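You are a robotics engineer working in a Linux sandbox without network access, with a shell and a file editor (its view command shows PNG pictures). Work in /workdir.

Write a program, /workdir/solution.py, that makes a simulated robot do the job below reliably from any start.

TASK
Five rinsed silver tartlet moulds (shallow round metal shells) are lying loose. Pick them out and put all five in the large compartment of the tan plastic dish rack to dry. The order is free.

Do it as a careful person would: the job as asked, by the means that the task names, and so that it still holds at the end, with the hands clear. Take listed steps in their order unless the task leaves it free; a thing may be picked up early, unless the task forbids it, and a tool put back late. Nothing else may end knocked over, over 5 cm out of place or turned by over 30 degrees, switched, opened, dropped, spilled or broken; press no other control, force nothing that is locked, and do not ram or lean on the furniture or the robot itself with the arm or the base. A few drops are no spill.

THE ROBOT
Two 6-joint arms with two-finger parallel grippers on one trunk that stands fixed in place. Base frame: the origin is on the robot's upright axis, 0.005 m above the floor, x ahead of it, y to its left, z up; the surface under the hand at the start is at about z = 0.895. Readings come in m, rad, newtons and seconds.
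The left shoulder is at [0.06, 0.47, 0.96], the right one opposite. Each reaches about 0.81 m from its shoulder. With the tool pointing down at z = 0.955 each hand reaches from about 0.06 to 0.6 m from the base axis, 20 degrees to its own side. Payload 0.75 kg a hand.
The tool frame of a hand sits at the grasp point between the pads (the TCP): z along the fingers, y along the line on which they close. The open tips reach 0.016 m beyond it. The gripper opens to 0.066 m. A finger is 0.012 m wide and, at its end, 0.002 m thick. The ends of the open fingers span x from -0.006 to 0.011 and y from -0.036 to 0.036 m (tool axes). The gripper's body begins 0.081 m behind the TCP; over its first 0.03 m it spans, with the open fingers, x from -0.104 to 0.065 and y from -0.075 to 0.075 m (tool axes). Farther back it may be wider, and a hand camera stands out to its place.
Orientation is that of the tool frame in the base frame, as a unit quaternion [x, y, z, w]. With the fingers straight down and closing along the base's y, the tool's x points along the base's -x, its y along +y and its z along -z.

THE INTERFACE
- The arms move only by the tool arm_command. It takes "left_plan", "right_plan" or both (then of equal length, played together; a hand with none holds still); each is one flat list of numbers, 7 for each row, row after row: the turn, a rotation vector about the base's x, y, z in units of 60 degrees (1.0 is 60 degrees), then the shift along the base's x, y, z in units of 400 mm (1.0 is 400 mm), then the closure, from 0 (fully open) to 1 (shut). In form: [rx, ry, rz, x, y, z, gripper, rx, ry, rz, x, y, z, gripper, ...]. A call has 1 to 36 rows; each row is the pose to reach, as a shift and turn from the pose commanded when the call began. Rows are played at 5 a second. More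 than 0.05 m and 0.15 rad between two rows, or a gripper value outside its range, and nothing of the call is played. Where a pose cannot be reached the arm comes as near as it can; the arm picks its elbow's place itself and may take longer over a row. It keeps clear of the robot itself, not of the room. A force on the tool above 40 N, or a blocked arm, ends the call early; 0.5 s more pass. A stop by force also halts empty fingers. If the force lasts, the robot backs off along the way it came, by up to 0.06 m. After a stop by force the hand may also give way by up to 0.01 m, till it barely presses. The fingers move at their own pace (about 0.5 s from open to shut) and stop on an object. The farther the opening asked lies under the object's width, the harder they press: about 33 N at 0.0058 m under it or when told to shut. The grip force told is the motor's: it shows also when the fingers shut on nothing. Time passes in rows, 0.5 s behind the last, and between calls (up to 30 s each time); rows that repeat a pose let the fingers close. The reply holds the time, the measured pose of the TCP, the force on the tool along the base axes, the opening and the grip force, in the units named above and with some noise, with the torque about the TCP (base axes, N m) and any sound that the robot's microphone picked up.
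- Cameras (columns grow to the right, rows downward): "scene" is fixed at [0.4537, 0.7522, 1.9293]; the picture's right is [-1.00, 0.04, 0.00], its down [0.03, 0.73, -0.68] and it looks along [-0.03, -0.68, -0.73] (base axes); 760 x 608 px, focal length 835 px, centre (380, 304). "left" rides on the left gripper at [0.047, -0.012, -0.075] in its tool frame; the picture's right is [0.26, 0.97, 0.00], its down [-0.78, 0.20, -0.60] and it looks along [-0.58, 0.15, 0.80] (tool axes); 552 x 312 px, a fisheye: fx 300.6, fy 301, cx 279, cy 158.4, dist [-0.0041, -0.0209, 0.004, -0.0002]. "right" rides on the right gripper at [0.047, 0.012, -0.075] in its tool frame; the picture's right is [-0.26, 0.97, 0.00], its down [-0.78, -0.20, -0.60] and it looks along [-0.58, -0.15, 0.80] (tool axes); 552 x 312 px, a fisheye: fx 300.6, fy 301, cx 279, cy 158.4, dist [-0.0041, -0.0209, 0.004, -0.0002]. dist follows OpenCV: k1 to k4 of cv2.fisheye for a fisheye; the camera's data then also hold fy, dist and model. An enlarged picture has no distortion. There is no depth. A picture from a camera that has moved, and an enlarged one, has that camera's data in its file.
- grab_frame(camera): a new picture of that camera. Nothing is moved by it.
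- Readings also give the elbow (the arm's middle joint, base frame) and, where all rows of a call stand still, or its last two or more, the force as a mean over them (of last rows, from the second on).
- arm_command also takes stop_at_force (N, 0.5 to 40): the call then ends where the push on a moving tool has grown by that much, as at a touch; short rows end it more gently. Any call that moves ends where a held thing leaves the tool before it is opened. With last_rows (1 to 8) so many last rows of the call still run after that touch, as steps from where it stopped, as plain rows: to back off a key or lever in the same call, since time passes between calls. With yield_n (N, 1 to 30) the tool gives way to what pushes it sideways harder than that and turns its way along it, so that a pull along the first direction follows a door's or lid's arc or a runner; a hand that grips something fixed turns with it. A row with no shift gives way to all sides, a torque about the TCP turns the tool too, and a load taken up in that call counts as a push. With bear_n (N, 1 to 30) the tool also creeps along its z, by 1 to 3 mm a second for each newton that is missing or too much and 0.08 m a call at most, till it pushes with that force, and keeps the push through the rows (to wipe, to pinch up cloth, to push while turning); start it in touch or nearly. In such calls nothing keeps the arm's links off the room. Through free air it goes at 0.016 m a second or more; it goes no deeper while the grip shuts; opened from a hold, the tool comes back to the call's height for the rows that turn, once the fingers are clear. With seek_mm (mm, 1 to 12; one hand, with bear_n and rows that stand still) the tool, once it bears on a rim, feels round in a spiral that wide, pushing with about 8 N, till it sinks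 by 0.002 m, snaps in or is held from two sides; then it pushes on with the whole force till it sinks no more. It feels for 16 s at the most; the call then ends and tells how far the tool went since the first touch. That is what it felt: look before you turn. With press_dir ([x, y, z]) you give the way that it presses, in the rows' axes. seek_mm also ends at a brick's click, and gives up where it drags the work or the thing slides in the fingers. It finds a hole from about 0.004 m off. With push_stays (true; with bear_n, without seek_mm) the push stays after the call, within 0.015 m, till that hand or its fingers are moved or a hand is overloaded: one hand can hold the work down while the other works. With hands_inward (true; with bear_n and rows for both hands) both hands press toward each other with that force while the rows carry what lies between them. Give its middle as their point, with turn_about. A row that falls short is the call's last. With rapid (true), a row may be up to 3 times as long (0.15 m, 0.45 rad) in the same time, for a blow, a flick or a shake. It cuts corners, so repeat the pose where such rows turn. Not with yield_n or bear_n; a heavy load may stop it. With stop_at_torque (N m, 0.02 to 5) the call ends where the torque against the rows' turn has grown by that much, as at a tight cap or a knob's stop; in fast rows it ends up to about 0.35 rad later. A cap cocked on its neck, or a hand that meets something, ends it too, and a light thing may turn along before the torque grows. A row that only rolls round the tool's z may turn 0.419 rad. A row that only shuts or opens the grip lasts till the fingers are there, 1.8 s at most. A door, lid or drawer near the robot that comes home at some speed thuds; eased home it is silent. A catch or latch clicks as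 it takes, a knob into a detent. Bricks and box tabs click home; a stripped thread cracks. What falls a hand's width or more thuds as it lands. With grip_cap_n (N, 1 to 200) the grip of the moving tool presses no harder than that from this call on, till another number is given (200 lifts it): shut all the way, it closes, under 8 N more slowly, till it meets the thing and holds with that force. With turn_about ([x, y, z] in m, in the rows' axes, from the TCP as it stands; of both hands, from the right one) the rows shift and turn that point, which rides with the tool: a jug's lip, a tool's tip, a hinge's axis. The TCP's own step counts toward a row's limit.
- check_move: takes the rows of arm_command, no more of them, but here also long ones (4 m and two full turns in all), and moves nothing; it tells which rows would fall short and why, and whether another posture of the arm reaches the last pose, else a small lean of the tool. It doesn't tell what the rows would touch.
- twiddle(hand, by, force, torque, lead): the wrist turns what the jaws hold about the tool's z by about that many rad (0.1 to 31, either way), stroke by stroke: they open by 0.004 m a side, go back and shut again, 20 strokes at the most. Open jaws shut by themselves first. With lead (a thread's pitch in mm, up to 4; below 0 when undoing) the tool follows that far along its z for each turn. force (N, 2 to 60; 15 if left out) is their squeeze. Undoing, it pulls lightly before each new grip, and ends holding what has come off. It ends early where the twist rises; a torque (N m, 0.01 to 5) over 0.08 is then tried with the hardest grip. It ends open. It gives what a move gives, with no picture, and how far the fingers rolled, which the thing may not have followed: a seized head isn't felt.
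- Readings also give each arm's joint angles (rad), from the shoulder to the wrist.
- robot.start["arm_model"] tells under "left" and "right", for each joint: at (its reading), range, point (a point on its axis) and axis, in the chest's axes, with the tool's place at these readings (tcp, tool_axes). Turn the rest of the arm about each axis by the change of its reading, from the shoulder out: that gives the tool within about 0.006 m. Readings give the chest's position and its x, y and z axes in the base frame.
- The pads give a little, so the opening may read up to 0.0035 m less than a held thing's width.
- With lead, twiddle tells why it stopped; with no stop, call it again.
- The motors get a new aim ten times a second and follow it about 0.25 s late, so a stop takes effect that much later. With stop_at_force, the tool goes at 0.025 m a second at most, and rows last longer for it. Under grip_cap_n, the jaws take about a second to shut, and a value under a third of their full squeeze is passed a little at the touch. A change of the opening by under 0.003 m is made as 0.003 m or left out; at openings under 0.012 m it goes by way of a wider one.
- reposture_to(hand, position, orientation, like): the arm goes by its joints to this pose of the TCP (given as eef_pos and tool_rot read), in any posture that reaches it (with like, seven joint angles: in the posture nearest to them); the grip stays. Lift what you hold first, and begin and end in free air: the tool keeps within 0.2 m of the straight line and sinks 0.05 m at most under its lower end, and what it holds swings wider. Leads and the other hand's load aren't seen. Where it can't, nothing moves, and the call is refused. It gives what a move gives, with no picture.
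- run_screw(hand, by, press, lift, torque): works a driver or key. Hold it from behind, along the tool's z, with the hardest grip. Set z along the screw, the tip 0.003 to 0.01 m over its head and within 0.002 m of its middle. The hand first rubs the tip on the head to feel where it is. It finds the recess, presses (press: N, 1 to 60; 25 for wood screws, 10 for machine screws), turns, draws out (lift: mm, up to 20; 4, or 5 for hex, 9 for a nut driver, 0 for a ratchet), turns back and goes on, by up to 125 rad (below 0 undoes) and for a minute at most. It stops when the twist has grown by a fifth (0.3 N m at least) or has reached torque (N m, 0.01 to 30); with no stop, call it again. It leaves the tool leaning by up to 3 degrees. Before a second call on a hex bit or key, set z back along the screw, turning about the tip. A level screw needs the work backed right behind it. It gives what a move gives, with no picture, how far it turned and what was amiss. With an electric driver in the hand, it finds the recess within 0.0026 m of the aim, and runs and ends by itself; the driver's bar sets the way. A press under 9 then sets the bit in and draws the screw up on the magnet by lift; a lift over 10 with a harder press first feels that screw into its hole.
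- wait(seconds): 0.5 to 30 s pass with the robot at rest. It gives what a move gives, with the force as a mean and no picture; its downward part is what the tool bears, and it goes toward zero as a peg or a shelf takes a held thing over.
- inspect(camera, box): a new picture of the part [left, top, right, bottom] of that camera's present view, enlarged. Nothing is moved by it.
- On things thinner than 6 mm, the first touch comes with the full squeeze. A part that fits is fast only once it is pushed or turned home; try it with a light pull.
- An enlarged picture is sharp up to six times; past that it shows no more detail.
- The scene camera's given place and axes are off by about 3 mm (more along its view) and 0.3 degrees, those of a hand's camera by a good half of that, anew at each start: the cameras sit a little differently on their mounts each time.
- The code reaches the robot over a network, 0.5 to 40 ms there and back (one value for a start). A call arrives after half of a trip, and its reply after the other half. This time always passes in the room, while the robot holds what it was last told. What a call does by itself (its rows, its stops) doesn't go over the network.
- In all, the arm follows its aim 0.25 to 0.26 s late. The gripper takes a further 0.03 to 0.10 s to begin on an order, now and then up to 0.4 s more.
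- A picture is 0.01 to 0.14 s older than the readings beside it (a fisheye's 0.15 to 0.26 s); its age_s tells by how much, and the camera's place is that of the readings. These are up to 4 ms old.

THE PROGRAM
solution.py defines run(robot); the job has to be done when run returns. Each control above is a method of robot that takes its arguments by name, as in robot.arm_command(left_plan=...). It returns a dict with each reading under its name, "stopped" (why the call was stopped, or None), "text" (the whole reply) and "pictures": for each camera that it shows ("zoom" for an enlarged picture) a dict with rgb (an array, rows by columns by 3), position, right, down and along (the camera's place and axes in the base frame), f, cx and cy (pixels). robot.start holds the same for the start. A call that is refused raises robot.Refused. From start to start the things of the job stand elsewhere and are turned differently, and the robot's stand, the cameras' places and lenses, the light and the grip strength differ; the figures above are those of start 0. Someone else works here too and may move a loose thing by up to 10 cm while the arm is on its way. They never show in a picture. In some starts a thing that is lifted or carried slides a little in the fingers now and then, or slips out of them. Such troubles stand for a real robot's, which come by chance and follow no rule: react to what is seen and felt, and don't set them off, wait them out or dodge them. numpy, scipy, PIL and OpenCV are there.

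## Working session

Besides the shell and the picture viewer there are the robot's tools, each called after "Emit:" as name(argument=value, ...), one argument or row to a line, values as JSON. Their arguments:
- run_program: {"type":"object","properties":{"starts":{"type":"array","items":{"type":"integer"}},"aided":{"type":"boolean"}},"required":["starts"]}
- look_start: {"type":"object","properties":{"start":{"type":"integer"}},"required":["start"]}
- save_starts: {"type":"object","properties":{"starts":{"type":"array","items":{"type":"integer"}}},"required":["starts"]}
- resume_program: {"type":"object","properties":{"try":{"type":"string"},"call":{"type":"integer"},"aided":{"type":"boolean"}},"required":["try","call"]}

Start 0 reads:
time_s: 0.0
left_eef_pos: [0.2802, 0.2182, 1.162]
left_tool_rot: [0.0, 1.0, 0.004, -0.004]
left_ft_force: [0.5, -0.2, 0.5]
left_wrist_torque: [0.04, 0.01, 0.0]
left_width: 0.066
left_gripper_force: 0.1
left_joint angles: [0.852, -0.019, 0.0, 1.246, 0.0, 1.923, 0.852]
left_elbow: [0.0961, 0.4291, 1.2611]
right_eef_pos: [0.3002, -0.4705, 1.1576]
right_tool_rot: [0.0, 1.0, -0.001, -0.005]
right_ft_force: [0.3, -0.6, 0.7]
right_wrist_torque: [-0.02, 0.05, 0.01]
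right_width: 0.066
right_gripper_force: 0.1
right_joint angles: [0.0, -0.337, 0.0, 1.587, -0.002, 1.901, -0.003]
right_elbow: [0.017, -0.47, 1.2632]
chest position: [0.0001, -0.0, 0.9601]
chest axes: [[1.0, 0.0, 0.0], [0.0, 1.0, 0.0], [0.0, 0.0, 1.0]]
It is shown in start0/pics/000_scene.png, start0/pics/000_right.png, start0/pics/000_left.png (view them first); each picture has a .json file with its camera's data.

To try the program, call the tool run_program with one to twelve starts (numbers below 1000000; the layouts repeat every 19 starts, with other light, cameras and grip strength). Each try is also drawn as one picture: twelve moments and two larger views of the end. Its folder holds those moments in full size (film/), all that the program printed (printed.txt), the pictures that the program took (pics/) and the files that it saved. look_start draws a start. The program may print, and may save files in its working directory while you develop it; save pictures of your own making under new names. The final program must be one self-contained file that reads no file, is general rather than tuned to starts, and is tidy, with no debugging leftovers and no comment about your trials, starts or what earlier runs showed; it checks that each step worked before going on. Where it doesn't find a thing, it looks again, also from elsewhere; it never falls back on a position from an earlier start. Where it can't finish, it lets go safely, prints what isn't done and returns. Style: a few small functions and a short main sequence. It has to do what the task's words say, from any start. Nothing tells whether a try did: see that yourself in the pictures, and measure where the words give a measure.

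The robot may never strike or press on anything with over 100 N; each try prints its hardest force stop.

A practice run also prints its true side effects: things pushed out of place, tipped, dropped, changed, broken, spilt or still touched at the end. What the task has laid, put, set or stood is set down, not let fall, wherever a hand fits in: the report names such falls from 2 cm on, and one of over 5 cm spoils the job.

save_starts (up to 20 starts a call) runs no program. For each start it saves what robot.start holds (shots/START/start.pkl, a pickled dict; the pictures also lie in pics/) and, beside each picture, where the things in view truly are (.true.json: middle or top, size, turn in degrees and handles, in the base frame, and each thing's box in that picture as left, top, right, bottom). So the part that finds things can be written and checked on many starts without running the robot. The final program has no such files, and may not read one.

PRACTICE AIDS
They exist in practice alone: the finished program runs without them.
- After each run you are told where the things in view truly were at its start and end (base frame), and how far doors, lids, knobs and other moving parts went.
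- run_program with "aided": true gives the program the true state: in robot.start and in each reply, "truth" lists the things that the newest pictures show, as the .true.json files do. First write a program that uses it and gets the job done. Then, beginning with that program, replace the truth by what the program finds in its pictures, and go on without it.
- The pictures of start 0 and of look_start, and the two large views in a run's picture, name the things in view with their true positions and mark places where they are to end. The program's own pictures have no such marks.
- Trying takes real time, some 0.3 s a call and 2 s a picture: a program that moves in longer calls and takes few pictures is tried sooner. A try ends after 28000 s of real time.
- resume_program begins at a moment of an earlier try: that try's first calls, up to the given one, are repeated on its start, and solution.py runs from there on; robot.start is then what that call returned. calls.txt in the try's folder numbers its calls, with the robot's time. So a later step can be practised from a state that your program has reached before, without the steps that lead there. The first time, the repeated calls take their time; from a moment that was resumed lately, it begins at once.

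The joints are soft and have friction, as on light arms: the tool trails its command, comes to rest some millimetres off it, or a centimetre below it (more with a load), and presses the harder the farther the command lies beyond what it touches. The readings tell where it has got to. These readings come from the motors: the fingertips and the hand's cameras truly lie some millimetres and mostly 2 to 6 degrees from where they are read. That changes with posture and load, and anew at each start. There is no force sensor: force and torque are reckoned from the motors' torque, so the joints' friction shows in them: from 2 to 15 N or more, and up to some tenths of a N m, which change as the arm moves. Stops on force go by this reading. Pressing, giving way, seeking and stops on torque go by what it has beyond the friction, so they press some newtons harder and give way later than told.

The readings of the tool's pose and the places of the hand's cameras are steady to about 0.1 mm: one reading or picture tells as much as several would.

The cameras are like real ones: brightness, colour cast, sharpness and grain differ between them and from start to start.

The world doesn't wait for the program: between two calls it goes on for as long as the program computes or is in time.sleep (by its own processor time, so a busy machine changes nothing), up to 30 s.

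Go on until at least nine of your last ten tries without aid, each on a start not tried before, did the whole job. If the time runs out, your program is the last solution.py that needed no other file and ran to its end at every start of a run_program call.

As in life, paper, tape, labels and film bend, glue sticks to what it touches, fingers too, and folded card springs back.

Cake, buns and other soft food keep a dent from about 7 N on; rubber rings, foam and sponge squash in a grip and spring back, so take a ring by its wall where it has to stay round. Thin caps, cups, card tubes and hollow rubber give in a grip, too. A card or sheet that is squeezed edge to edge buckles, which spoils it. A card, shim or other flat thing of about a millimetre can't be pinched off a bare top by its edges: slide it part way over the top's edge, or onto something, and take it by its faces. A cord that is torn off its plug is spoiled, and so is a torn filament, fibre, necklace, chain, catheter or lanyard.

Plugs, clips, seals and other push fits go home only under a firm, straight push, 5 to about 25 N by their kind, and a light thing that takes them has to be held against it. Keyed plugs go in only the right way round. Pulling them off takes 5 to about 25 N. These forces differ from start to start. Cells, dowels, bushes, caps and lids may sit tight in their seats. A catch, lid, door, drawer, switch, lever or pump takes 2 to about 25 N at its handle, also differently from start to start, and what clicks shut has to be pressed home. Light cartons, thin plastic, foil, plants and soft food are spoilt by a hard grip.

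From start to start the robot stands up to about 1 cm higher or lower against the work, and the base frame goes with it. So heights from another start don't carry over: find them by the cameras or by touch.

```bash
cd /workdir; ls -R . | head -50; cat start0/pics/*.json; nproc; python -V
```

```text
.:
pics
start0

./pics:

./start0:
pics

./start0/pics:
000_left.json
000_left.png
000_right.json
000_right.png
000_scene.json
000_scene.png
{"position": [0.2337, 0.2048, 1.2376], "right": [-0.2551, 0.9668, 0.01], "down": [0.7797, 0.1996, 0.5935], "along": [0.5718, 0.1592, -0.8048], "f": 300.6, "cx": 279.0, "cy": 158.4, "fy": 301.0, "dist": [-0.0041, -0.0209, 0.004, -0.0002], "model": "fisheye", "age_s": 0.242}{"position": [0.2545, -0.4571, 1.2328], "right": [0.2555, 0.9668, -0.0032], "down": [0.781, -0.2044, 0.5902], "along": [0.5699, -0.1534, -0.8072], "f": 300.6, "cx": 279.0, "cy": 158.4, "fy": 301.0, "dist": [-0.0041, -0.0209, 0.004, -0.0002], "model": "fisheye", "age_s": 0.214}{"position": [0.4537, 0.7522, 1.9293], "right": [-0.9993, 0.0383, 0.0], "down": [0.0281, 0.732, -0.6807], "along": [-0.0261, -0.6802, -0.7325], "f": 835.2, "cx": 380.0, "cy": 304.0, "age_s": 0.044}2
Python 3.13.15
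```

View /workdir/start0/pics/000_scene.png

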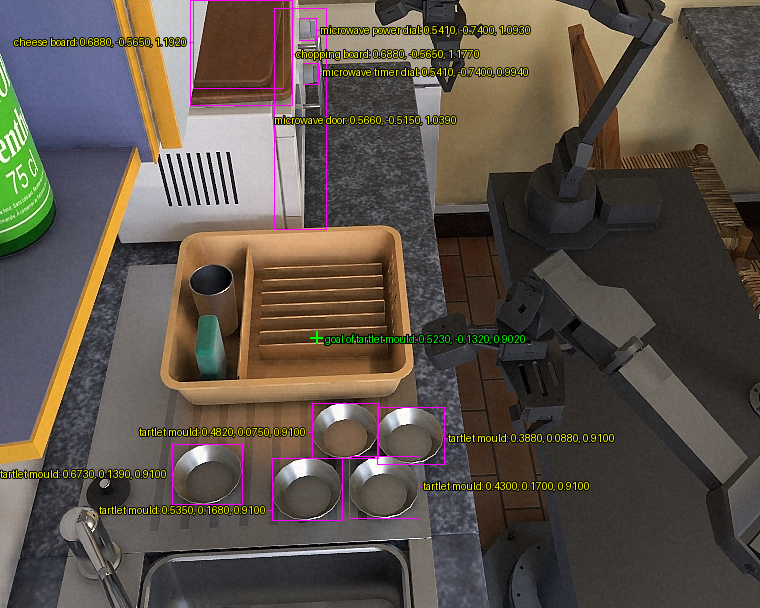

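View /workdir/start0/pics/000_right.png

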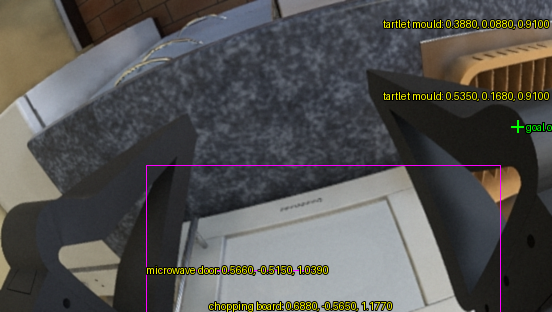

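View /workdir/start0/pics/000_left.png

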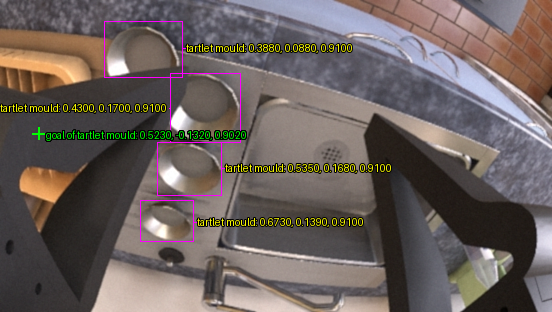

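Emit:
save_starts(
  starts=[0,1,2,3,4,5,6,7,8,9,10,11,12,13,14,15,16,17,18],
)

```text
shots/0: start.pkl, pics/000_scene.true.json, pics/000_right.true.json, pics/000_left.true.json
shots/1: start.pkl, pics/000_scene.true.json, pics/000_right.true.json, pics/000_left.true.json
shots/2: start.pkl, pics/000_scene.true.json, pics/000_right.true.json, pics/000_left.true.json
shots/3: start.pkl, pics/000_scene.true.json, pics/000_right.true.json, pics/000_left.true.json
shots/4: start.pkl, pics/000_scene.true.json, pics/000_right.true.json, pics/000_left.true.json
shots/5: start.pkl, pics/000_scene.true.json, pics/000_right.true.json, pics/000_left.true.json
shots/6: start.pkl, pics/000_scene.true.json, pics/000_right.true.json, pics/000_left.true.json
shots/7: start.pkl, pics/000_scene.true.json, pics/000_right.true.json, pics/000_left.true.json
shots/8: start.pkl, pics/000_scene.true.json, pics/000_right.true.json, pics/000_left.true.json
shots/9: start.pkl, pics/000_scene.true.json, pics/000_right.true.json, pics/000_left.true.json
shots/10: start.pkl, pics/000_scene.true.json, pics/000_right.true.json, pics/000_left.true.json
shots/11: start.pkl, pics/000_scene.true.json, pics/000_right.true.json, pics/000_left.true.json
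shots/12: start.pkl, pics/000_scene.true.json, pics/000_right.true.json, pics/000_left.true.json
shots/13: start.pkl, pics/000_scene.true.json, pics/000_right.true.json, pics/000_left.true.json
shots/14: start.pkl, pics/000_scene.true.json, pics/000_right.true.json, pics/000_left.true.json
shots/15: start.pkl, pics/000_scene.true.json, pics/000_right.true.json, pics/000_left.true.json
shots/16: start.pkl, pics/000_scene.true.json, pics/000_right.true.json, pics/000_left.true.json
shots/17: start.pkl, pics/000_scene.true.json, pics/000_right.true.json, pics/000_left.true.json
shots/18: start.pkl, pics/000_scene.true.json, pics/000_right.true.json, pics/000_left.true.json
```

```bash
cd /workdir; ls shots/0 shots/0/pics; cat shots/0/pics/000_scene.true.json; echo; python -c "
import pickle,numpy as np
s=pickle.load(open('shots/0/start.pkl','rb'))
for k,v in s.items():
    if k=='pictures':
        for c,p in v.items(): print(c,{a:(b if a!='rgb' else b.shape) for a,b in p.items()})
    else: print(k,repr(v))
"
python -c "
from PIL import Image
import numpy as np
for n,g in enumerate([range(0,6),range(6,12),range(12,19)]):
    g=list(g)
    W=Image.new('RGB',(760*3,608*((len(g)+2)//3)))
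    for i,s in enumerate(g):
        W.paste(Image.open(f'shots/{s}/pics/000_scene.png'),(760*(i%3),608*(i//3)))
    W.save(f'pics/m{n}.png')
"
```

```text
shots/0:
pics
start.pkl

shots/0/pics:
000_left.json
000_left.png
000_left.true.json
000_right.json
000_right.png
000_right.true.json
000_scene.json
000_scene.png
000_scene.true.json
{"time_s": 0.0, "things": [{"name": "tartlet mould", "centre": [0.388, 0.088, 0.91], "size": [0.096, 0.096, 0.024], "yaw": -92.0, "tilt": 0, "foot_top_z": [0.898, 0.922], "box": [377, 407, 444, 464]}, {"name": "dish rack", "top": [0.523, -0.132, 0.902], "size": [0.26, 0.22], "yaw": -89.0}, {"name": "tartlet mould", "centre": [0.43, 0.17, 0.91], "size": [0.096, 0.096, 0.024], "yaw": -89.0, "tilt": 0, "foot_top_z": [0.898, 0.922], "box": [349, 456, 419, 518]}, {"name": "tartlet mould", "centre": [0.482, 0.075, 0.91], "size": [0.096, 0.096, 0.024], "yaw": -89.0, "tilt": 0, "foot_top_z": [0.898, 0.922], "box": [312, 403, 378, 458]}, {"name": "tartlet mould", "centre": [0.535, 0.168, 0.91], "size": [0.096, 0.096, 0.024], "yaw": -89.0, "tilt": 0, "foot_top_z": [0.898, 0.922], "box": [272, 458, 342, 520]}, {"name": "tartlet mould", "centre": [0.673, 0.139, 0.91], "size": [0.096, 0.096, 0.024], "yaw": 89.0, "tilt": 0, "foot_top_z": [0.898, 0.922], "box": [172, 444, 242, 504]}, {"name": "microwave door", "centre": [0.566, -0.515, 1.039], "handles": [[0.515, -0.656, 1.039]], "moves": "turns", "axis": [0.0, 0.0, -1.0], "pivot": [0.55, -0.349, 1.033], "now": 0.0, "shut_open": [0.0, 100.0], "box": [274, 8, 326, 229]}, {"name": "microwave power dial", "centre": [0.541, -0.74, 1.093], "handles": [[0.541, -0.74, 1.093]], "moves": "turns", "axis": [1.0, 0.01, 0.0], "pivot": [0.554, -0.74, 1.093], "now": 180.0, "shut_open": [0.0, 180.0], "box": [299, 18,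 316, 40]}, {"name": "microwave timer dial", "centre": [0.541, -0.74, 0.994], "handles": [[0.541, -0.74, 0.994]], "moves": "turns", "axis": [1.0, 0.01, 0.0], "pivot": [0.554, -0.74, 0.994], "now": 0.0, "shut_open": [0.0, 300.0], "box": [303, 63, 318, 84]}, {"name": "chopping board", "centre": [0.688, -0.565, 1.177], "size": [0.38, 0.26, 0.014], "yaw": -87.0, "tilt": 0, "foot_top_z": [1.17, 1.185], "box": [190, 0, 292, 105]}, {"name": "cheese board", "centre": [0.688, -0.565, 1.192], "size": [0.33, 0.22, 0.014], "yaw": -92.0, "tilt": 0, "foot_top_z": [1.185, 1.199], "box": [193, 0, 283, 88]}]}
stopped None
text 'time_s: 0.0\nleft_eef_pos: [0.2802, 0.2182, 1.162]\nleft_tool_rot: [0.0, 1.0, 0.004, -0.004]\nleft_ft_force: [0.5, -0.2, 0.5]\nleft_wrist_torque: [0.04, 0.01, 0.0]\nleft_width: 0.066\nleft_gripper_force: 0.1\nleft_joint angles: [0.852, -0.019, 0.0, 1.246, 0.0, 1.923, 0.852]\nleft_elbow: [0.0961, 0.4291, 1.2611]\nright_eef_pos: [0.3002, -0.4705, 1.1576]\nright_tool_rot: [0.0, 1.0, -0.001, -0.005]\nright_ft_force: [0.3, -0.6, 0.7]\nright_wrist_torque: [-0.02, 0.05, 0.01]\nright_width: 0.066\nright_gripper_force: 0.1\nright_joint angles: [0.0, -0.337, 0.0, 1.587, -0.002, 1.901, -0.003]\nright_elbow: [0.017, -0.47, 1.2632]\nchest position: [0.0001, -0.0, 0.9601]\nchest axes: [[1.0, 0.0, 0.0], [0.0, 1.0, 0.0], [0.0, 0.0, 1.0]]'
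time_s 0.0
left_eef_pos [0.2802, 0.2182, 1.162]
left_tool_rot [0.0, 1.0, 0.004, -0.004]
left_ft_force [0.5, -0.2, 0.5]
left_wrist_torque [0.04, 0.01, 0.0]
left_width 0.066
left_gripper_force 0.1
left_joint angles [0.852, -0.019, 0.0, 1.246, 0.0, 1.923, 0.852]
left_elbow [0.0961, 0.4291, 1.2611]
right_eef_pos [0.3002, -0.4705, 1.1576]
right_tool_rot [0.0, 1.0, -0.001, -0.005]
right_ft_force [0.3, -0.6, 0.7]
right_wrist_torque [-0.02, 0.05, 0.01]
right_width 0.066
right_gripper_force 0.1
right_joint angles [0.0, -0.337, 0.0, 1.587, -0.002, 1.901, -0.003]
right_elbow [0.017, -0.47, 1.2632]
chest position [0.0001, -0.0, 0.9601]
chest axes [[1.0, 0.0, 0.0], [0.0, 1.0, 0.0], [0.0, 0.0, 1.0]]
scene {'position': array([0.4537, 0.7522, 1.9293]), 'right': array([-0.9993,  0.0383,  0.    ]), 'down': array([ 0.0281,  0.732 , -0.6807]), 'along': array([-0.0261, -0.6802, -0.7325]), 'f': 835.2, 'cx': 380.0, 'cy': 304.0, 'age_s': 0.044, 'rgb': (608, 760, 3)}
right {'position': array([ 0.2545, -0.4571,  1.2328]), 'right': array([ 0.2555,  0.9668, -0.0032]), 'down': array([ 0.781 , -0.2044,  0.5902]), 'along': array([ 0.5699, -0.1534, -0.8072]), 'f': 300.6, 'cx': 279.0, 'cy': 158.4, 'fy': 301.0, 'dist': array([-0.0041, -0.0209,  0.004 , -0.0002]), 'model': 'fisheye', 'age_s': 0.214, 'rgb': (312, 552, 3)}
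left {'position': array([0.2337, 0.2048, 1.2376]), 'right': array([-0.2551,  0.9668,  0.01  ]), 'down': array([0.7797, 0.1996, 0.5935]), 'along': array([ 0.5718,  0.1592, -0.8048]), 'f': 300.6, 'cx': 279.0, 'cy': 158.4, 'fy': 301.0, 'dist': array([-0.0041, -0.0209,  0.004 , -0.0002]), 'model': 'fisheye', 'age_s': 0.242, 'rgb': (312, 552, 3)}
arm_model {'left': {'at': [0.85242, -0.01868, 0.00017, 1.24686, 0.0007, 1.92388, 0.8512], 'range': [[-3.05433, 3.05433], [-1.81514, 1.22173], [0.0, 0.0], [0.03491, 3.10669], [-3.05433, 3.05433], [-1.8326, 2.19911], [-3.05433, 3.05433]], 'point': [[0.06, 0.47, -0.048], [0.06, 0.47, 0.0], [0.06, 0.47, 0.0], [0.0955, 0.4294, 0.3011], [0.2195, 0.2875, 0.3682], [0.2815, 0.2166, 0.4018], [0.2807, 0.2174, 0.2971]], 'axis': [[0.0, 0.0, -1.0], [0.7529, 0.6581, 0.0], [0.0, 0.0, 0.0], [0.7529, 0.6581, 0.0], [-0.6199, 0.7091, -0.336], [0.7531, 0.658, -0.0007], [0.0075, -0.0074, 0.9999]], 'slides': [False, False, False, False, False, False, False], 'tcp': [0.2801, 0.2181, 0.2021], 'tool_axes': [[-1.0, 0.0008, 0.0067], [0.0008, 1.0, 0.0074], [-0.0067, 0.0074, -1.0]]}, 'right': {'at': [-0.0007, -0.33632, 0.0, 1.5872, -0.00227, 1.90031, -0.00297], 'range': [[-3.05433, 3.05433], [-1.81514, 1.22173], [0.0, 0.0], [0.03491, 3.10669], [-3.05433, 3.05433], [-1.8326, 2.19911], [-3.05433, 3.05433]], 'point': [[0.06, -0.47, -0.0481], [0.06, -0.47, 0.0], [0.06, -0.47, 0.0], [0.0172, -0.47, 0.3028], [0.207, -0.4701, 0.3658], [0.302, -0.4701, 0.3972], [0.301, -0.4704, 0.2925]], 'axis': [[0.0, 0.0, 1.0], [0.0006, 1.0, 0.0], [0.0, 0.0, 0.0], [0.0006, 1.0, 0.0], [0.9492, -0.0006, 0.3146], [0.0013, 1.0, -0.0022], [-0.0095, -0.0022, -1.0]], 'slides': [False, False, False, False, False, False, False], 'tcp': [0.3001, -0.4706, 0.1975], 'tool_axes': [[-1.0, -0.0008, 0.0087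], [-0.0008, 1.0, -0.0022], [-0.0087, -0.0022, -1.0]]}}
```

View /workdir/pics/m0.png

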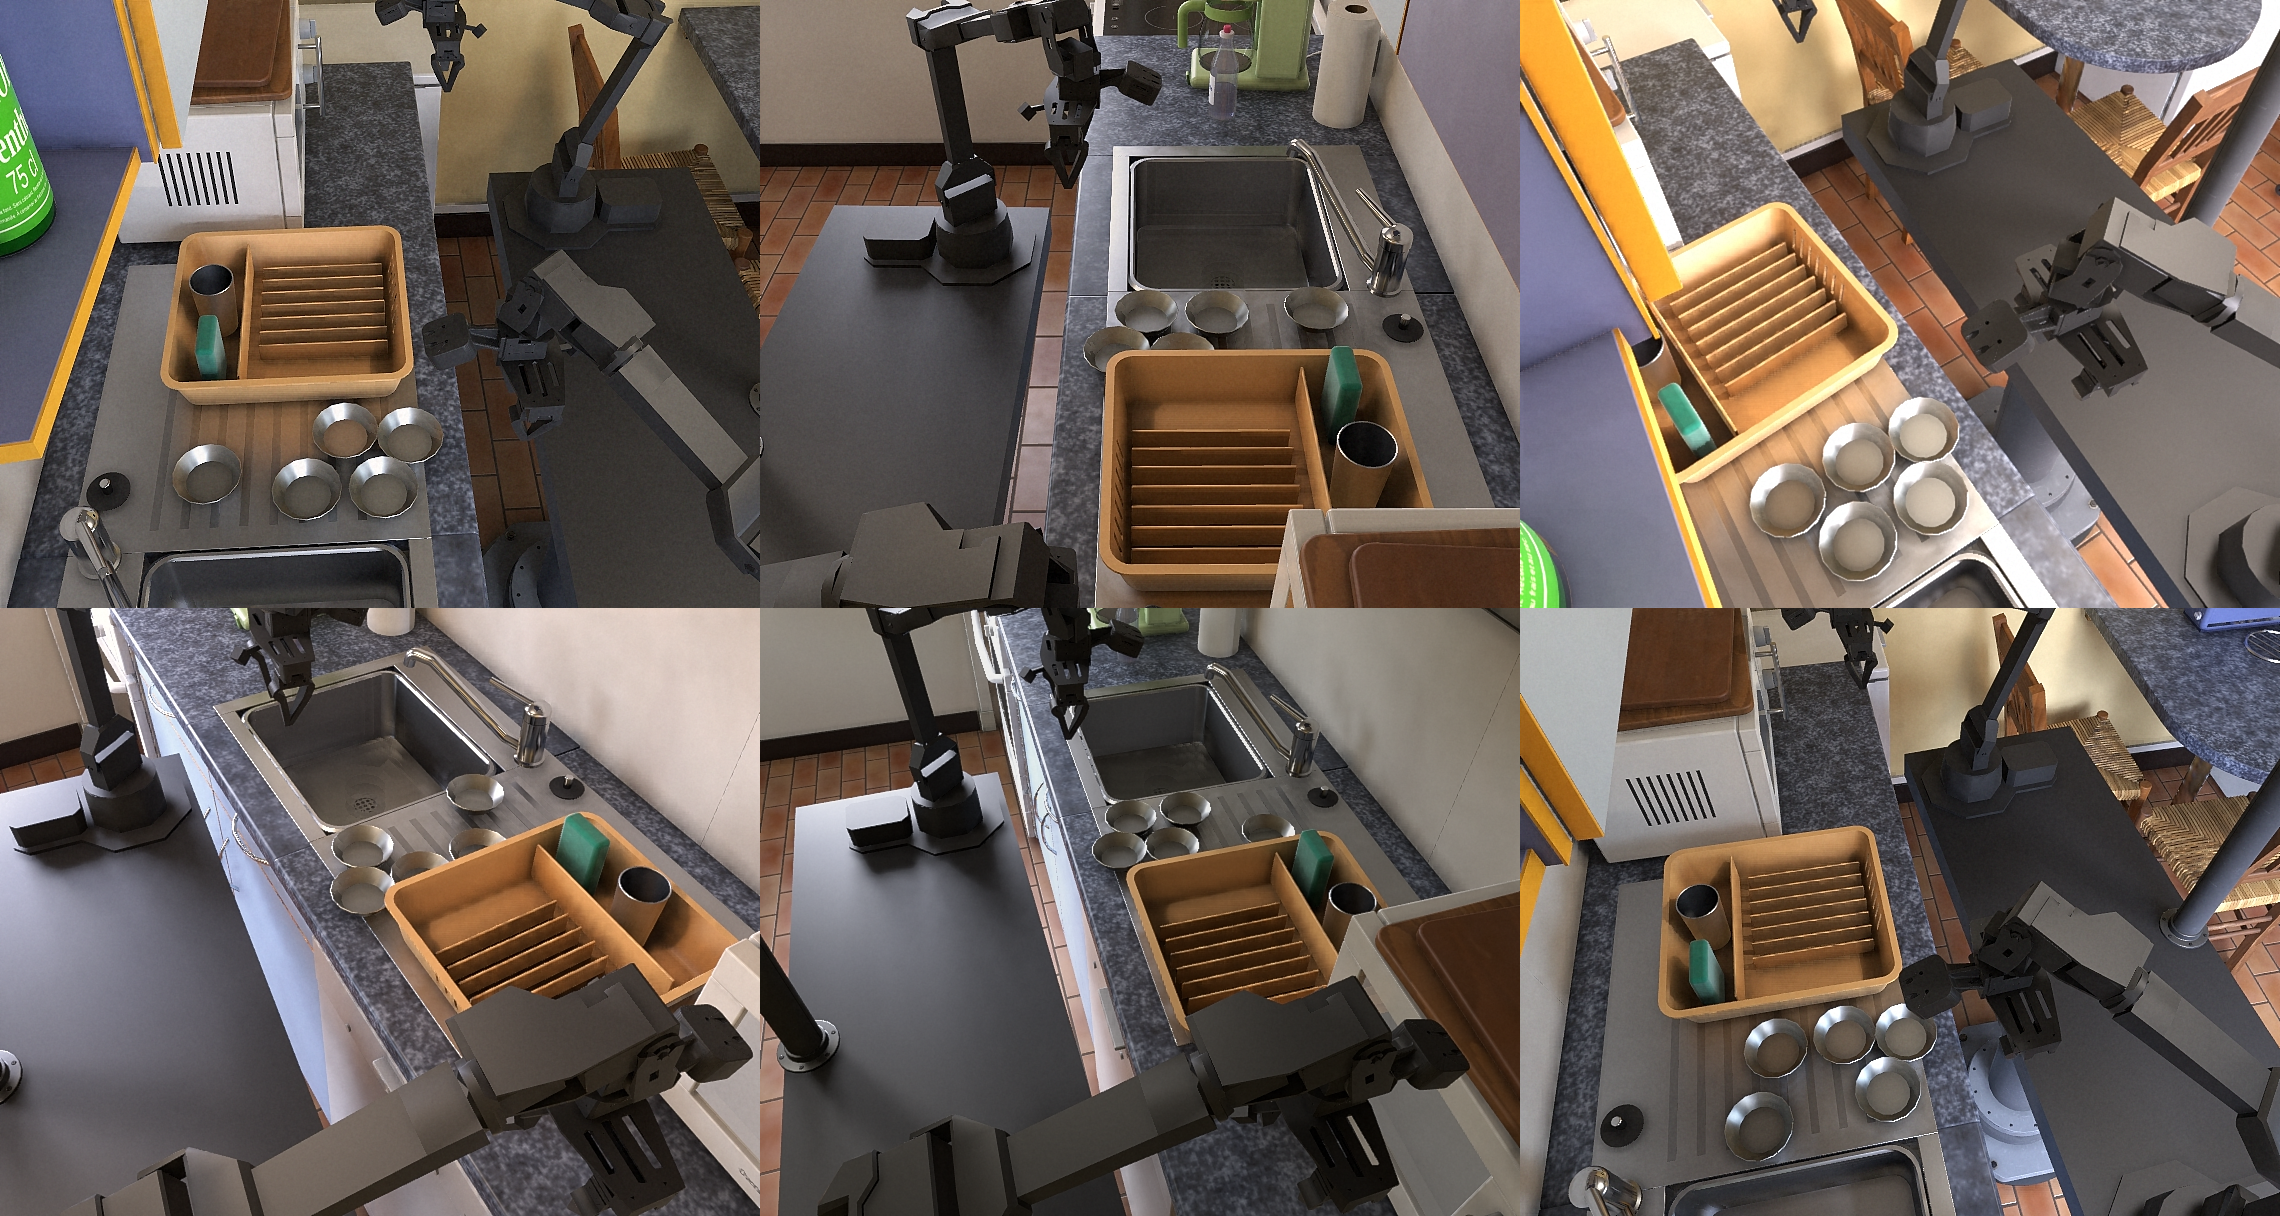

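View /workdir/pics/m1.png

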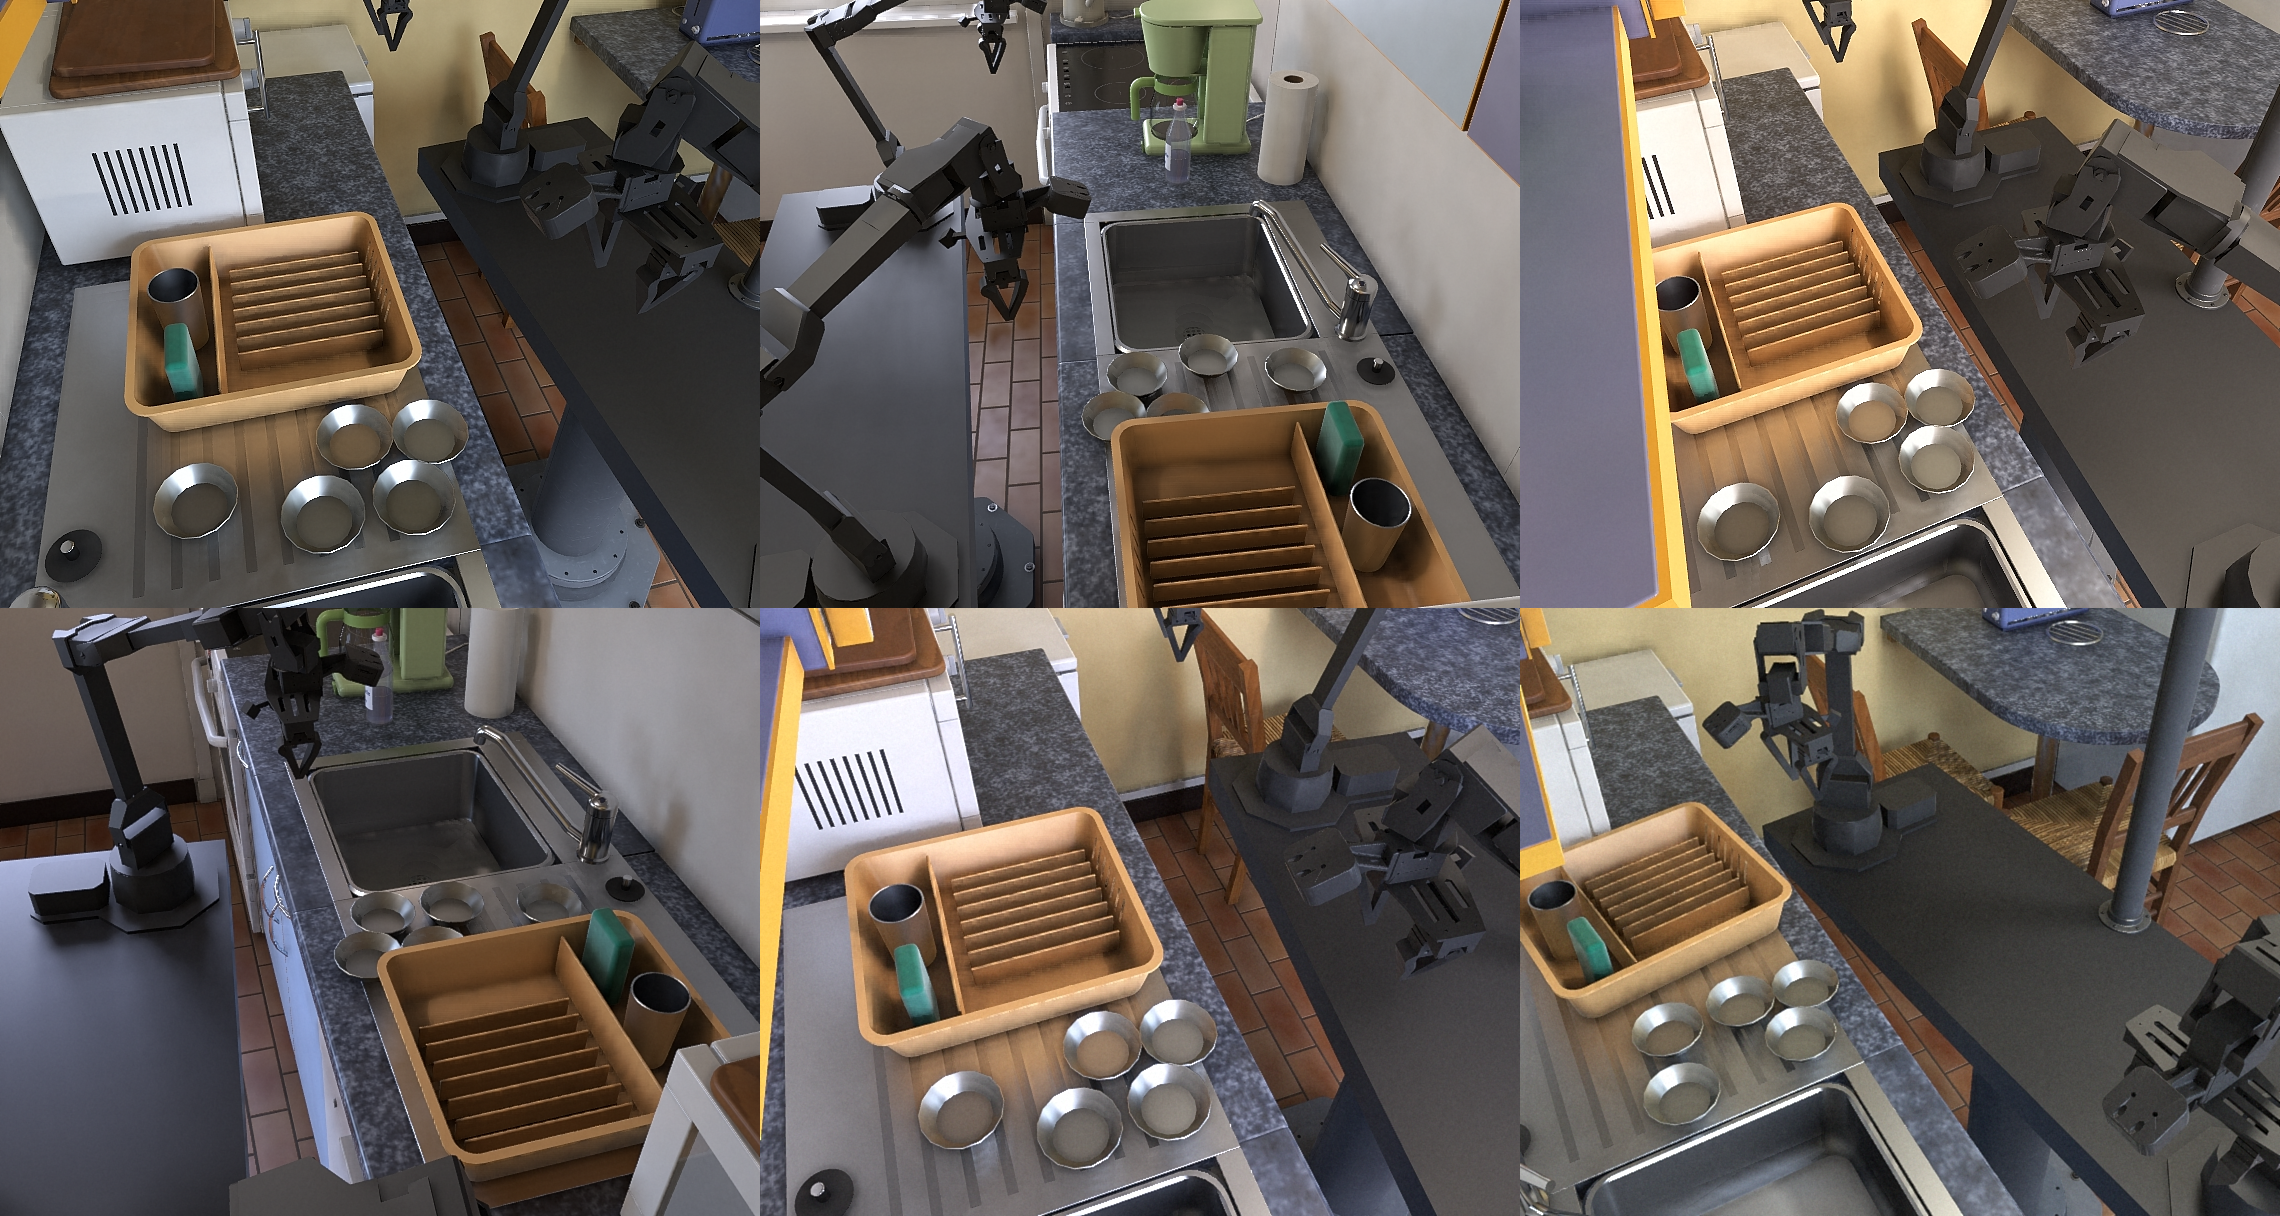

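View /workdir/pics/m2.png

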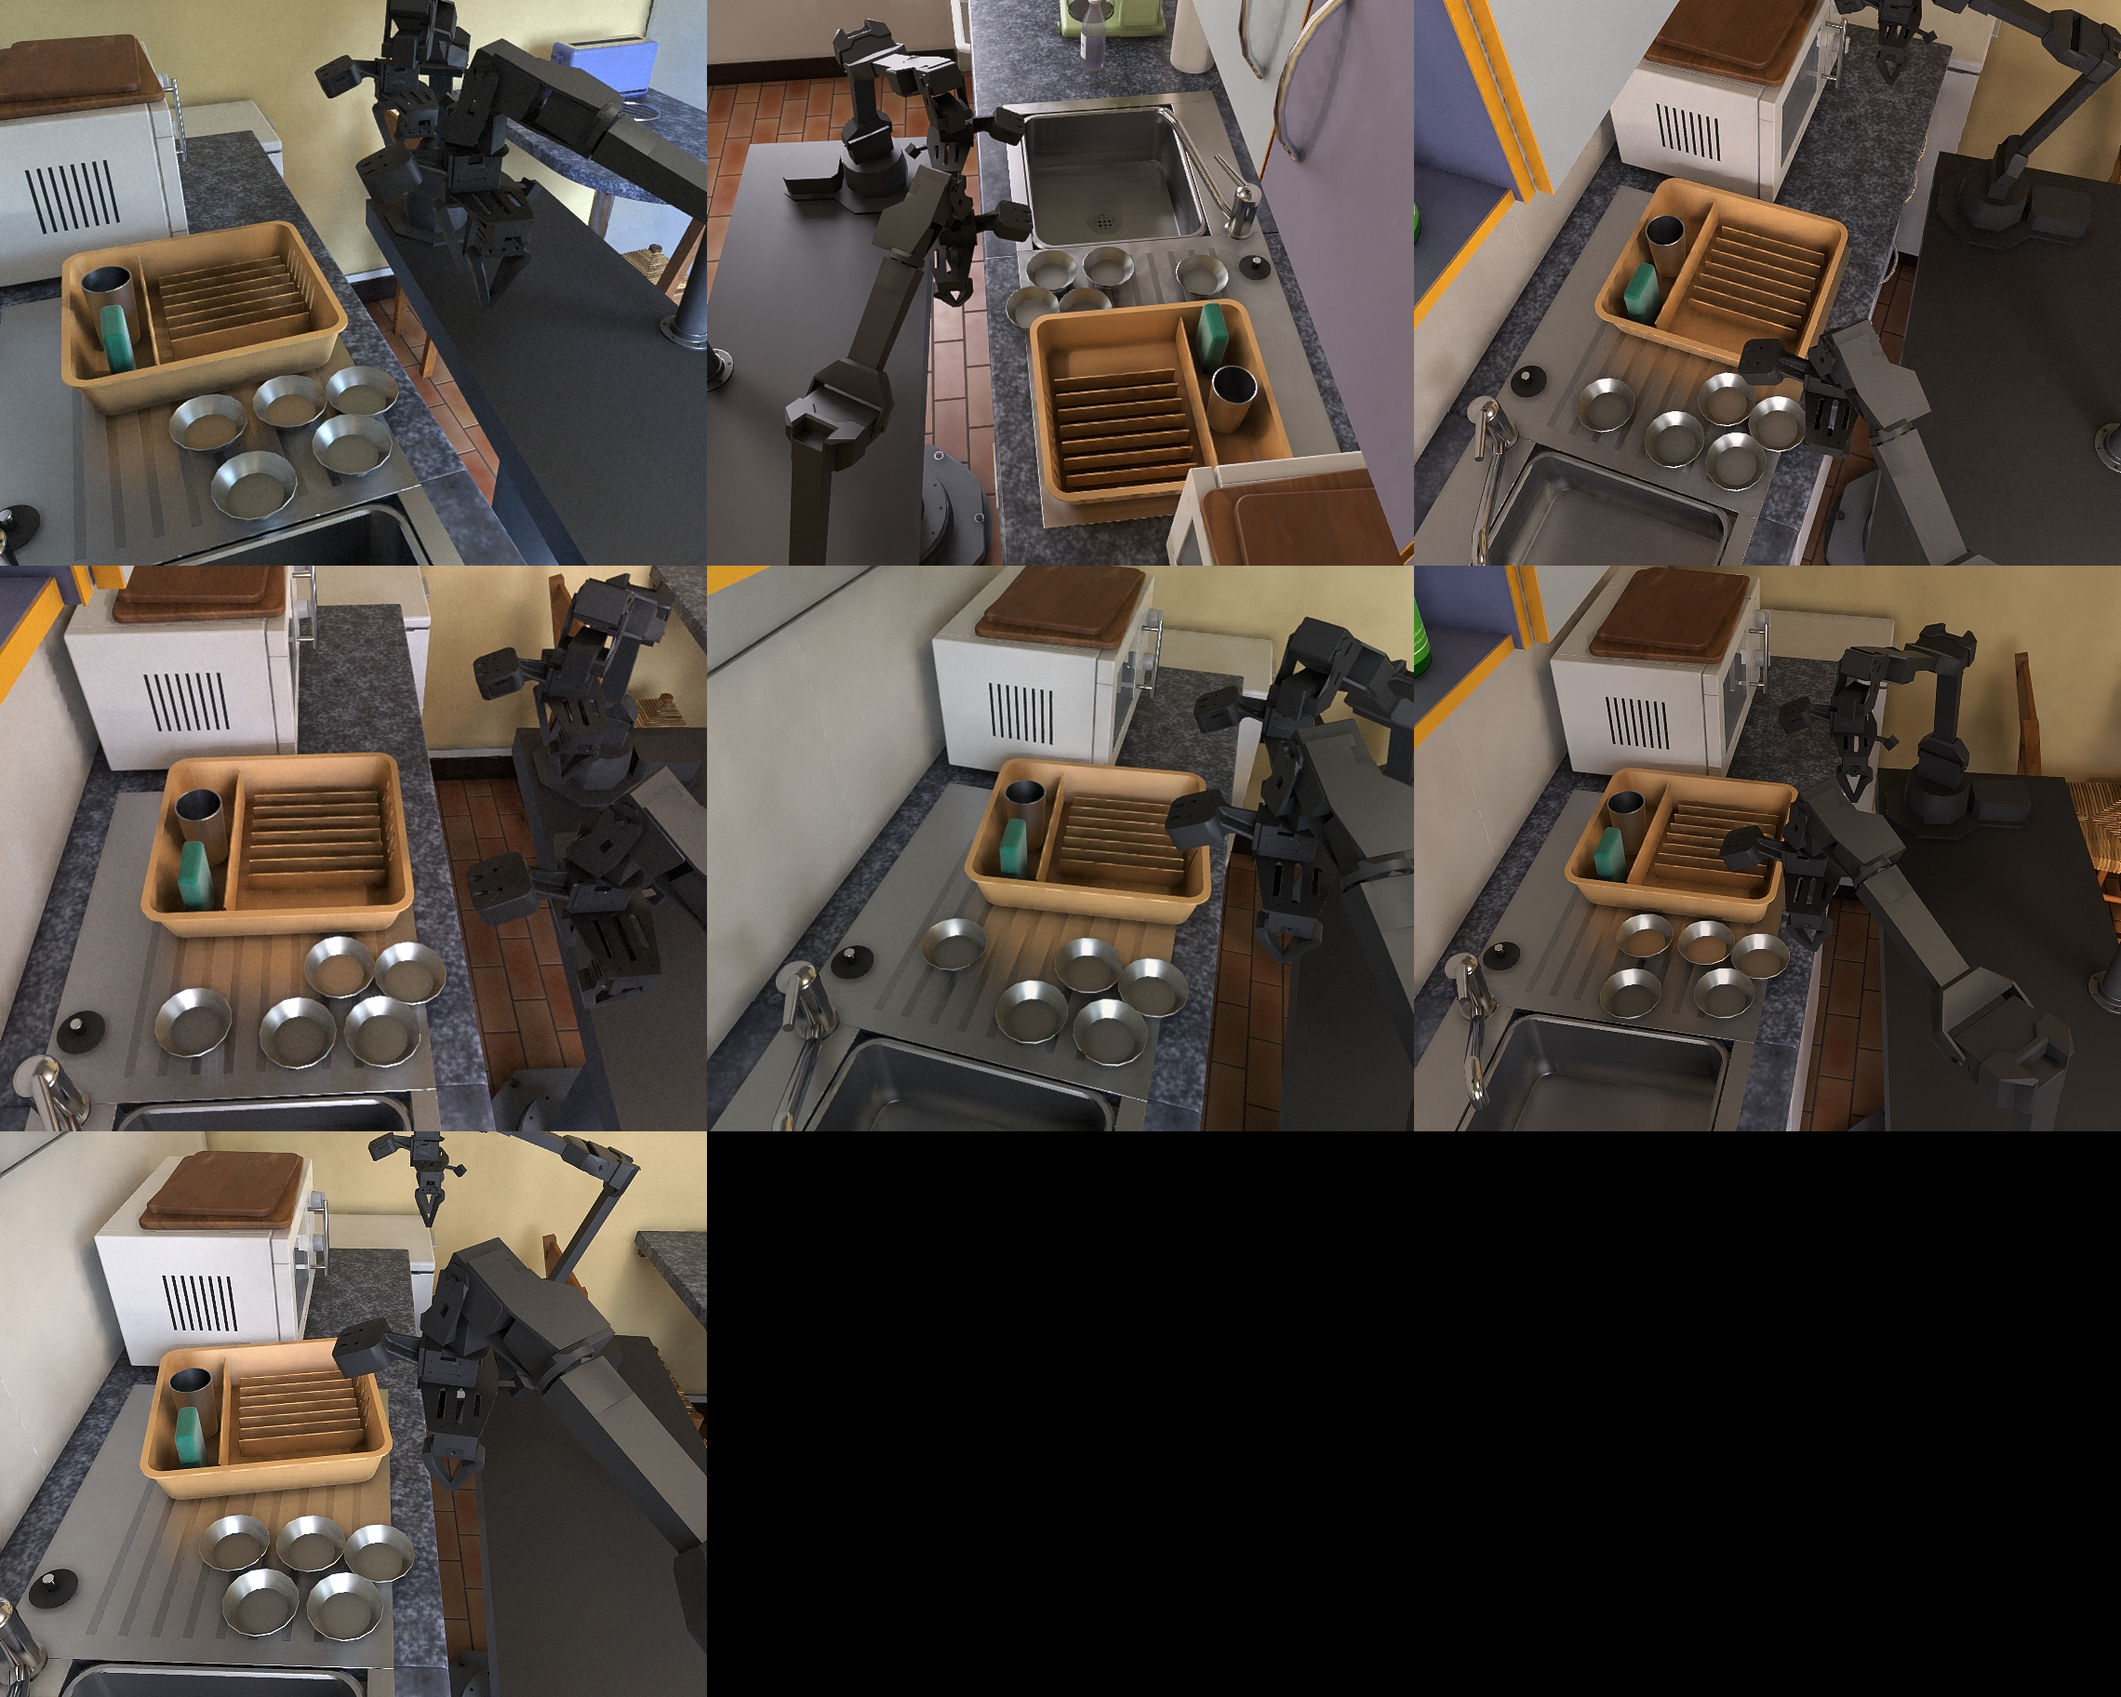

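```bash
cd /workdir; python -c "
import pickle,json,numpy as np
for s in range(19):
    st=pickle.load(open(f'shots/{s}/start.pkl','rb'))
    T={}
    for c in ['scene','left','right']:
        for t in json.load(open(f'shots/{s}/pics/000_{c}.true.json'))['things']:
            T[(t['name'],tuple(t.get('centre',t.get('top'))))]=t
    print(s,'L',st['left_eef_pos'],'R',st['right_eef_pos'],'cam',st['pictures']['scene']['position'],st['pictures']['scene']['f'], st['chest position'])
    print('   rack',[(t['top'],t['yaw'],t['size']) for k,t in T.items() if k[0]=='dish rack'], [ (t['pivot']) for k,t in T.items() if k[0]=='microwave door'], [ (t['axis']) for k,t in T.items() if k[0]=='microwave power dial'])
    print('   ',[t['centre'] for k,t in T.items() if k[0]=='tartlet mould'], set(tuple(t['size']) for k,t in T.items() if k[0]=='tartlet mould'))
    print('   ',sorted(set(k[0] for k in T)-{'tartlet mould','dish rack','microwave door','microwave power dial','microwave timer dial','chopping board','cheese board'}))
"
python -c "
from PIL import Image
W=Image.new('RGB',(552*4,312*5))
for s in range(19):
    W.paste(Image.open(f'shots/{s}/pics/000_left.png'),(552*(s%4),312*(s//4)))
W.save('pics/ml.png')
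"
```

```text
0 L [0.2802, 0.2182, 1.162] R [0.3002, -0.4705, 1.1576] cam [0.4537 0.7522 1.9293] 835.2 [0.0001, -0.0, 0.9601]
   rack [([0.523, -0.132, 0.902], -89.0, [0.26, 0.22])] [[0.55, -0.349, 1.033]] [[1.0, 0.01, 0.0]]
    [[0.388, 0.088, 0.91], [0.43, 0.17, 0.91], [0.482, 0.075, 0.91], [0.535, 0.168, 0.91], [0.673, 0.139, 0.91]] {(0.096, 0.096, 0.024)}
    []
1 L [0.2756, 0.2237, 1.1737] R [0.2999, -0.4703, 1.158] cam [ 0.3867 -0.7131  1.7634] 835.2 [0.0001, 0.0, 0.9601]
   rack [([0.468, -0.095, 0.914], -89.0, [0.26, 0.22])] [[0.498, -0.311, 1.044]] []
    [[0.33, 0.123, 0.921], [0.371, 0.205, 0.921], [0.424, 0.112, 0.921], [0.475, 0.205, 0.921], [0.624, 0.217, 0.921]] {(0.096, 0.096, 0.024)}
    ['microwave turntable']
2 L [0.2866, 0.2089, 1.1629] R [0.3, -0.4699, 1.1574] cam [0.5877 0.4285 1.7531] 665.8 [-0.0, -0.0001, 0.9599]
   rack [([0.518, -0.126, 0.902], -80.0, [0.26, 0.22])] [[0.572, -0.305, 1.033]] [[1.0, 0.08, 0.0]]
    [[0.383, 0.12, 0.91], [0.419, 0.205, 0.91], [0.477, 0.114, 0.91], [0.524, 0.21, 0.91], [0.581, 0.124, 0.91]] {(0.096, 0.096, 0.024)}
    []
3 L [0.2892, 0.2039, 1.1604] R [0.3005, -0.4703, 1.1575] cam [ 0.0807 -0.6406  1.7144] 750.9 [0.0, -0.0001, 0.9601]
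   rack [([0.501, -0.144, 0.901], -84.0, [0.26, 0.22])] [[0.549, -0.357, 1.031]] []
    [[0.345, 0.061, 0.908], [0.378, 0.146, 0.908], [0.438, 0.058, 0.908], [0.597, 0.197, 0.908], [0.542, 0.072, 0.908]] {(0.096, 0.096, 0.024)}
    ['tap spout']
4 L [0.2694, 0.2315, 1.1665] R [0.3002, -0.47, 1.1574] cam [ 0.1008 -0.6565  1.7216] 672.7 [-0.0, 0.0001, 0.9599]
   rack [([0.447, -0.08, 0.905], -92.0, [0.26, 0.22])] [[0.476, -0.255, 1.036]] []
    [[0.336, 0.189, 0.913], [0.381, 0.269, 0.913], [0.428, 0.172, 0.913], [0.485, 0.262, 0.913], [0.606, 0.156, 0.913]] {(0.096, 0.096, 0.024)}
    ['microwave turntable']
5 L [0.28, 0.2175, 1.1608] R [0.2998, -0.47, 1.1571] cam [0.463  0.4623 1.7711] 597.6 [0.0002, 0.0, 0.96]
   rack [([0.478, -0.124, 0.901], -94.0, [0.26, 0.22])] [[0.488, -0.342, 1.031]] [[1.0, -0.07, 0.0]]
    [[0.361, 0.106, 0.909], [0.408, 0.184, 0.909], [0.453, 0.086, 0.909], [0.595, 0.19, 0.909], [0.557, 0.081, 0.909]] {(0.096, 0.096, 0.024)}
    ['microwave turntable']
6 L [0.2929, 0.2006, 1.1955] R [0.3003, -0.4701, 1.157] cam [0.6573 0.574  1.6328] 668.9 [-0.0001, -0.0001, 0.96]
   rack [([0.558, -0.09, 0.912], -96.0, [0.26, 0.22])] [[0.561, -0.308, 1.042]] [[1.0, -0.1, 0.0]]
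    [[0.447, 0.143, 0.92], [0.498, 0.22, 0.92], [0.539, 0.121, 0.92], [0.602, 0.208, 0.92], [0.735, 0.145, 0.92]] {(0.096, 0.096, 0.024)}
    []
7 L [0.3002, 0.4706, 1.1659] R [0.2749, -0.3157, 1.1699] cam [ 0.3021 -0.9951  1.7052] 694.2 [0.0001, 0.0, 0.9599]Traceback (most recent call last):
  File "<string>", line 10, in <module>
    print('   rack',[(t['top'],t['yaw'],t['size']) for k,t in T.items() if k[0]=='dish rack'], [ (t['pivot']) for k,t in T.items() if k[0]=='microwave door'], [ (t['axis']) for k,t in T.items() if k[0]=='microwave power dial'])
                      ~^^^^^^^
KeyError: 'top'
```

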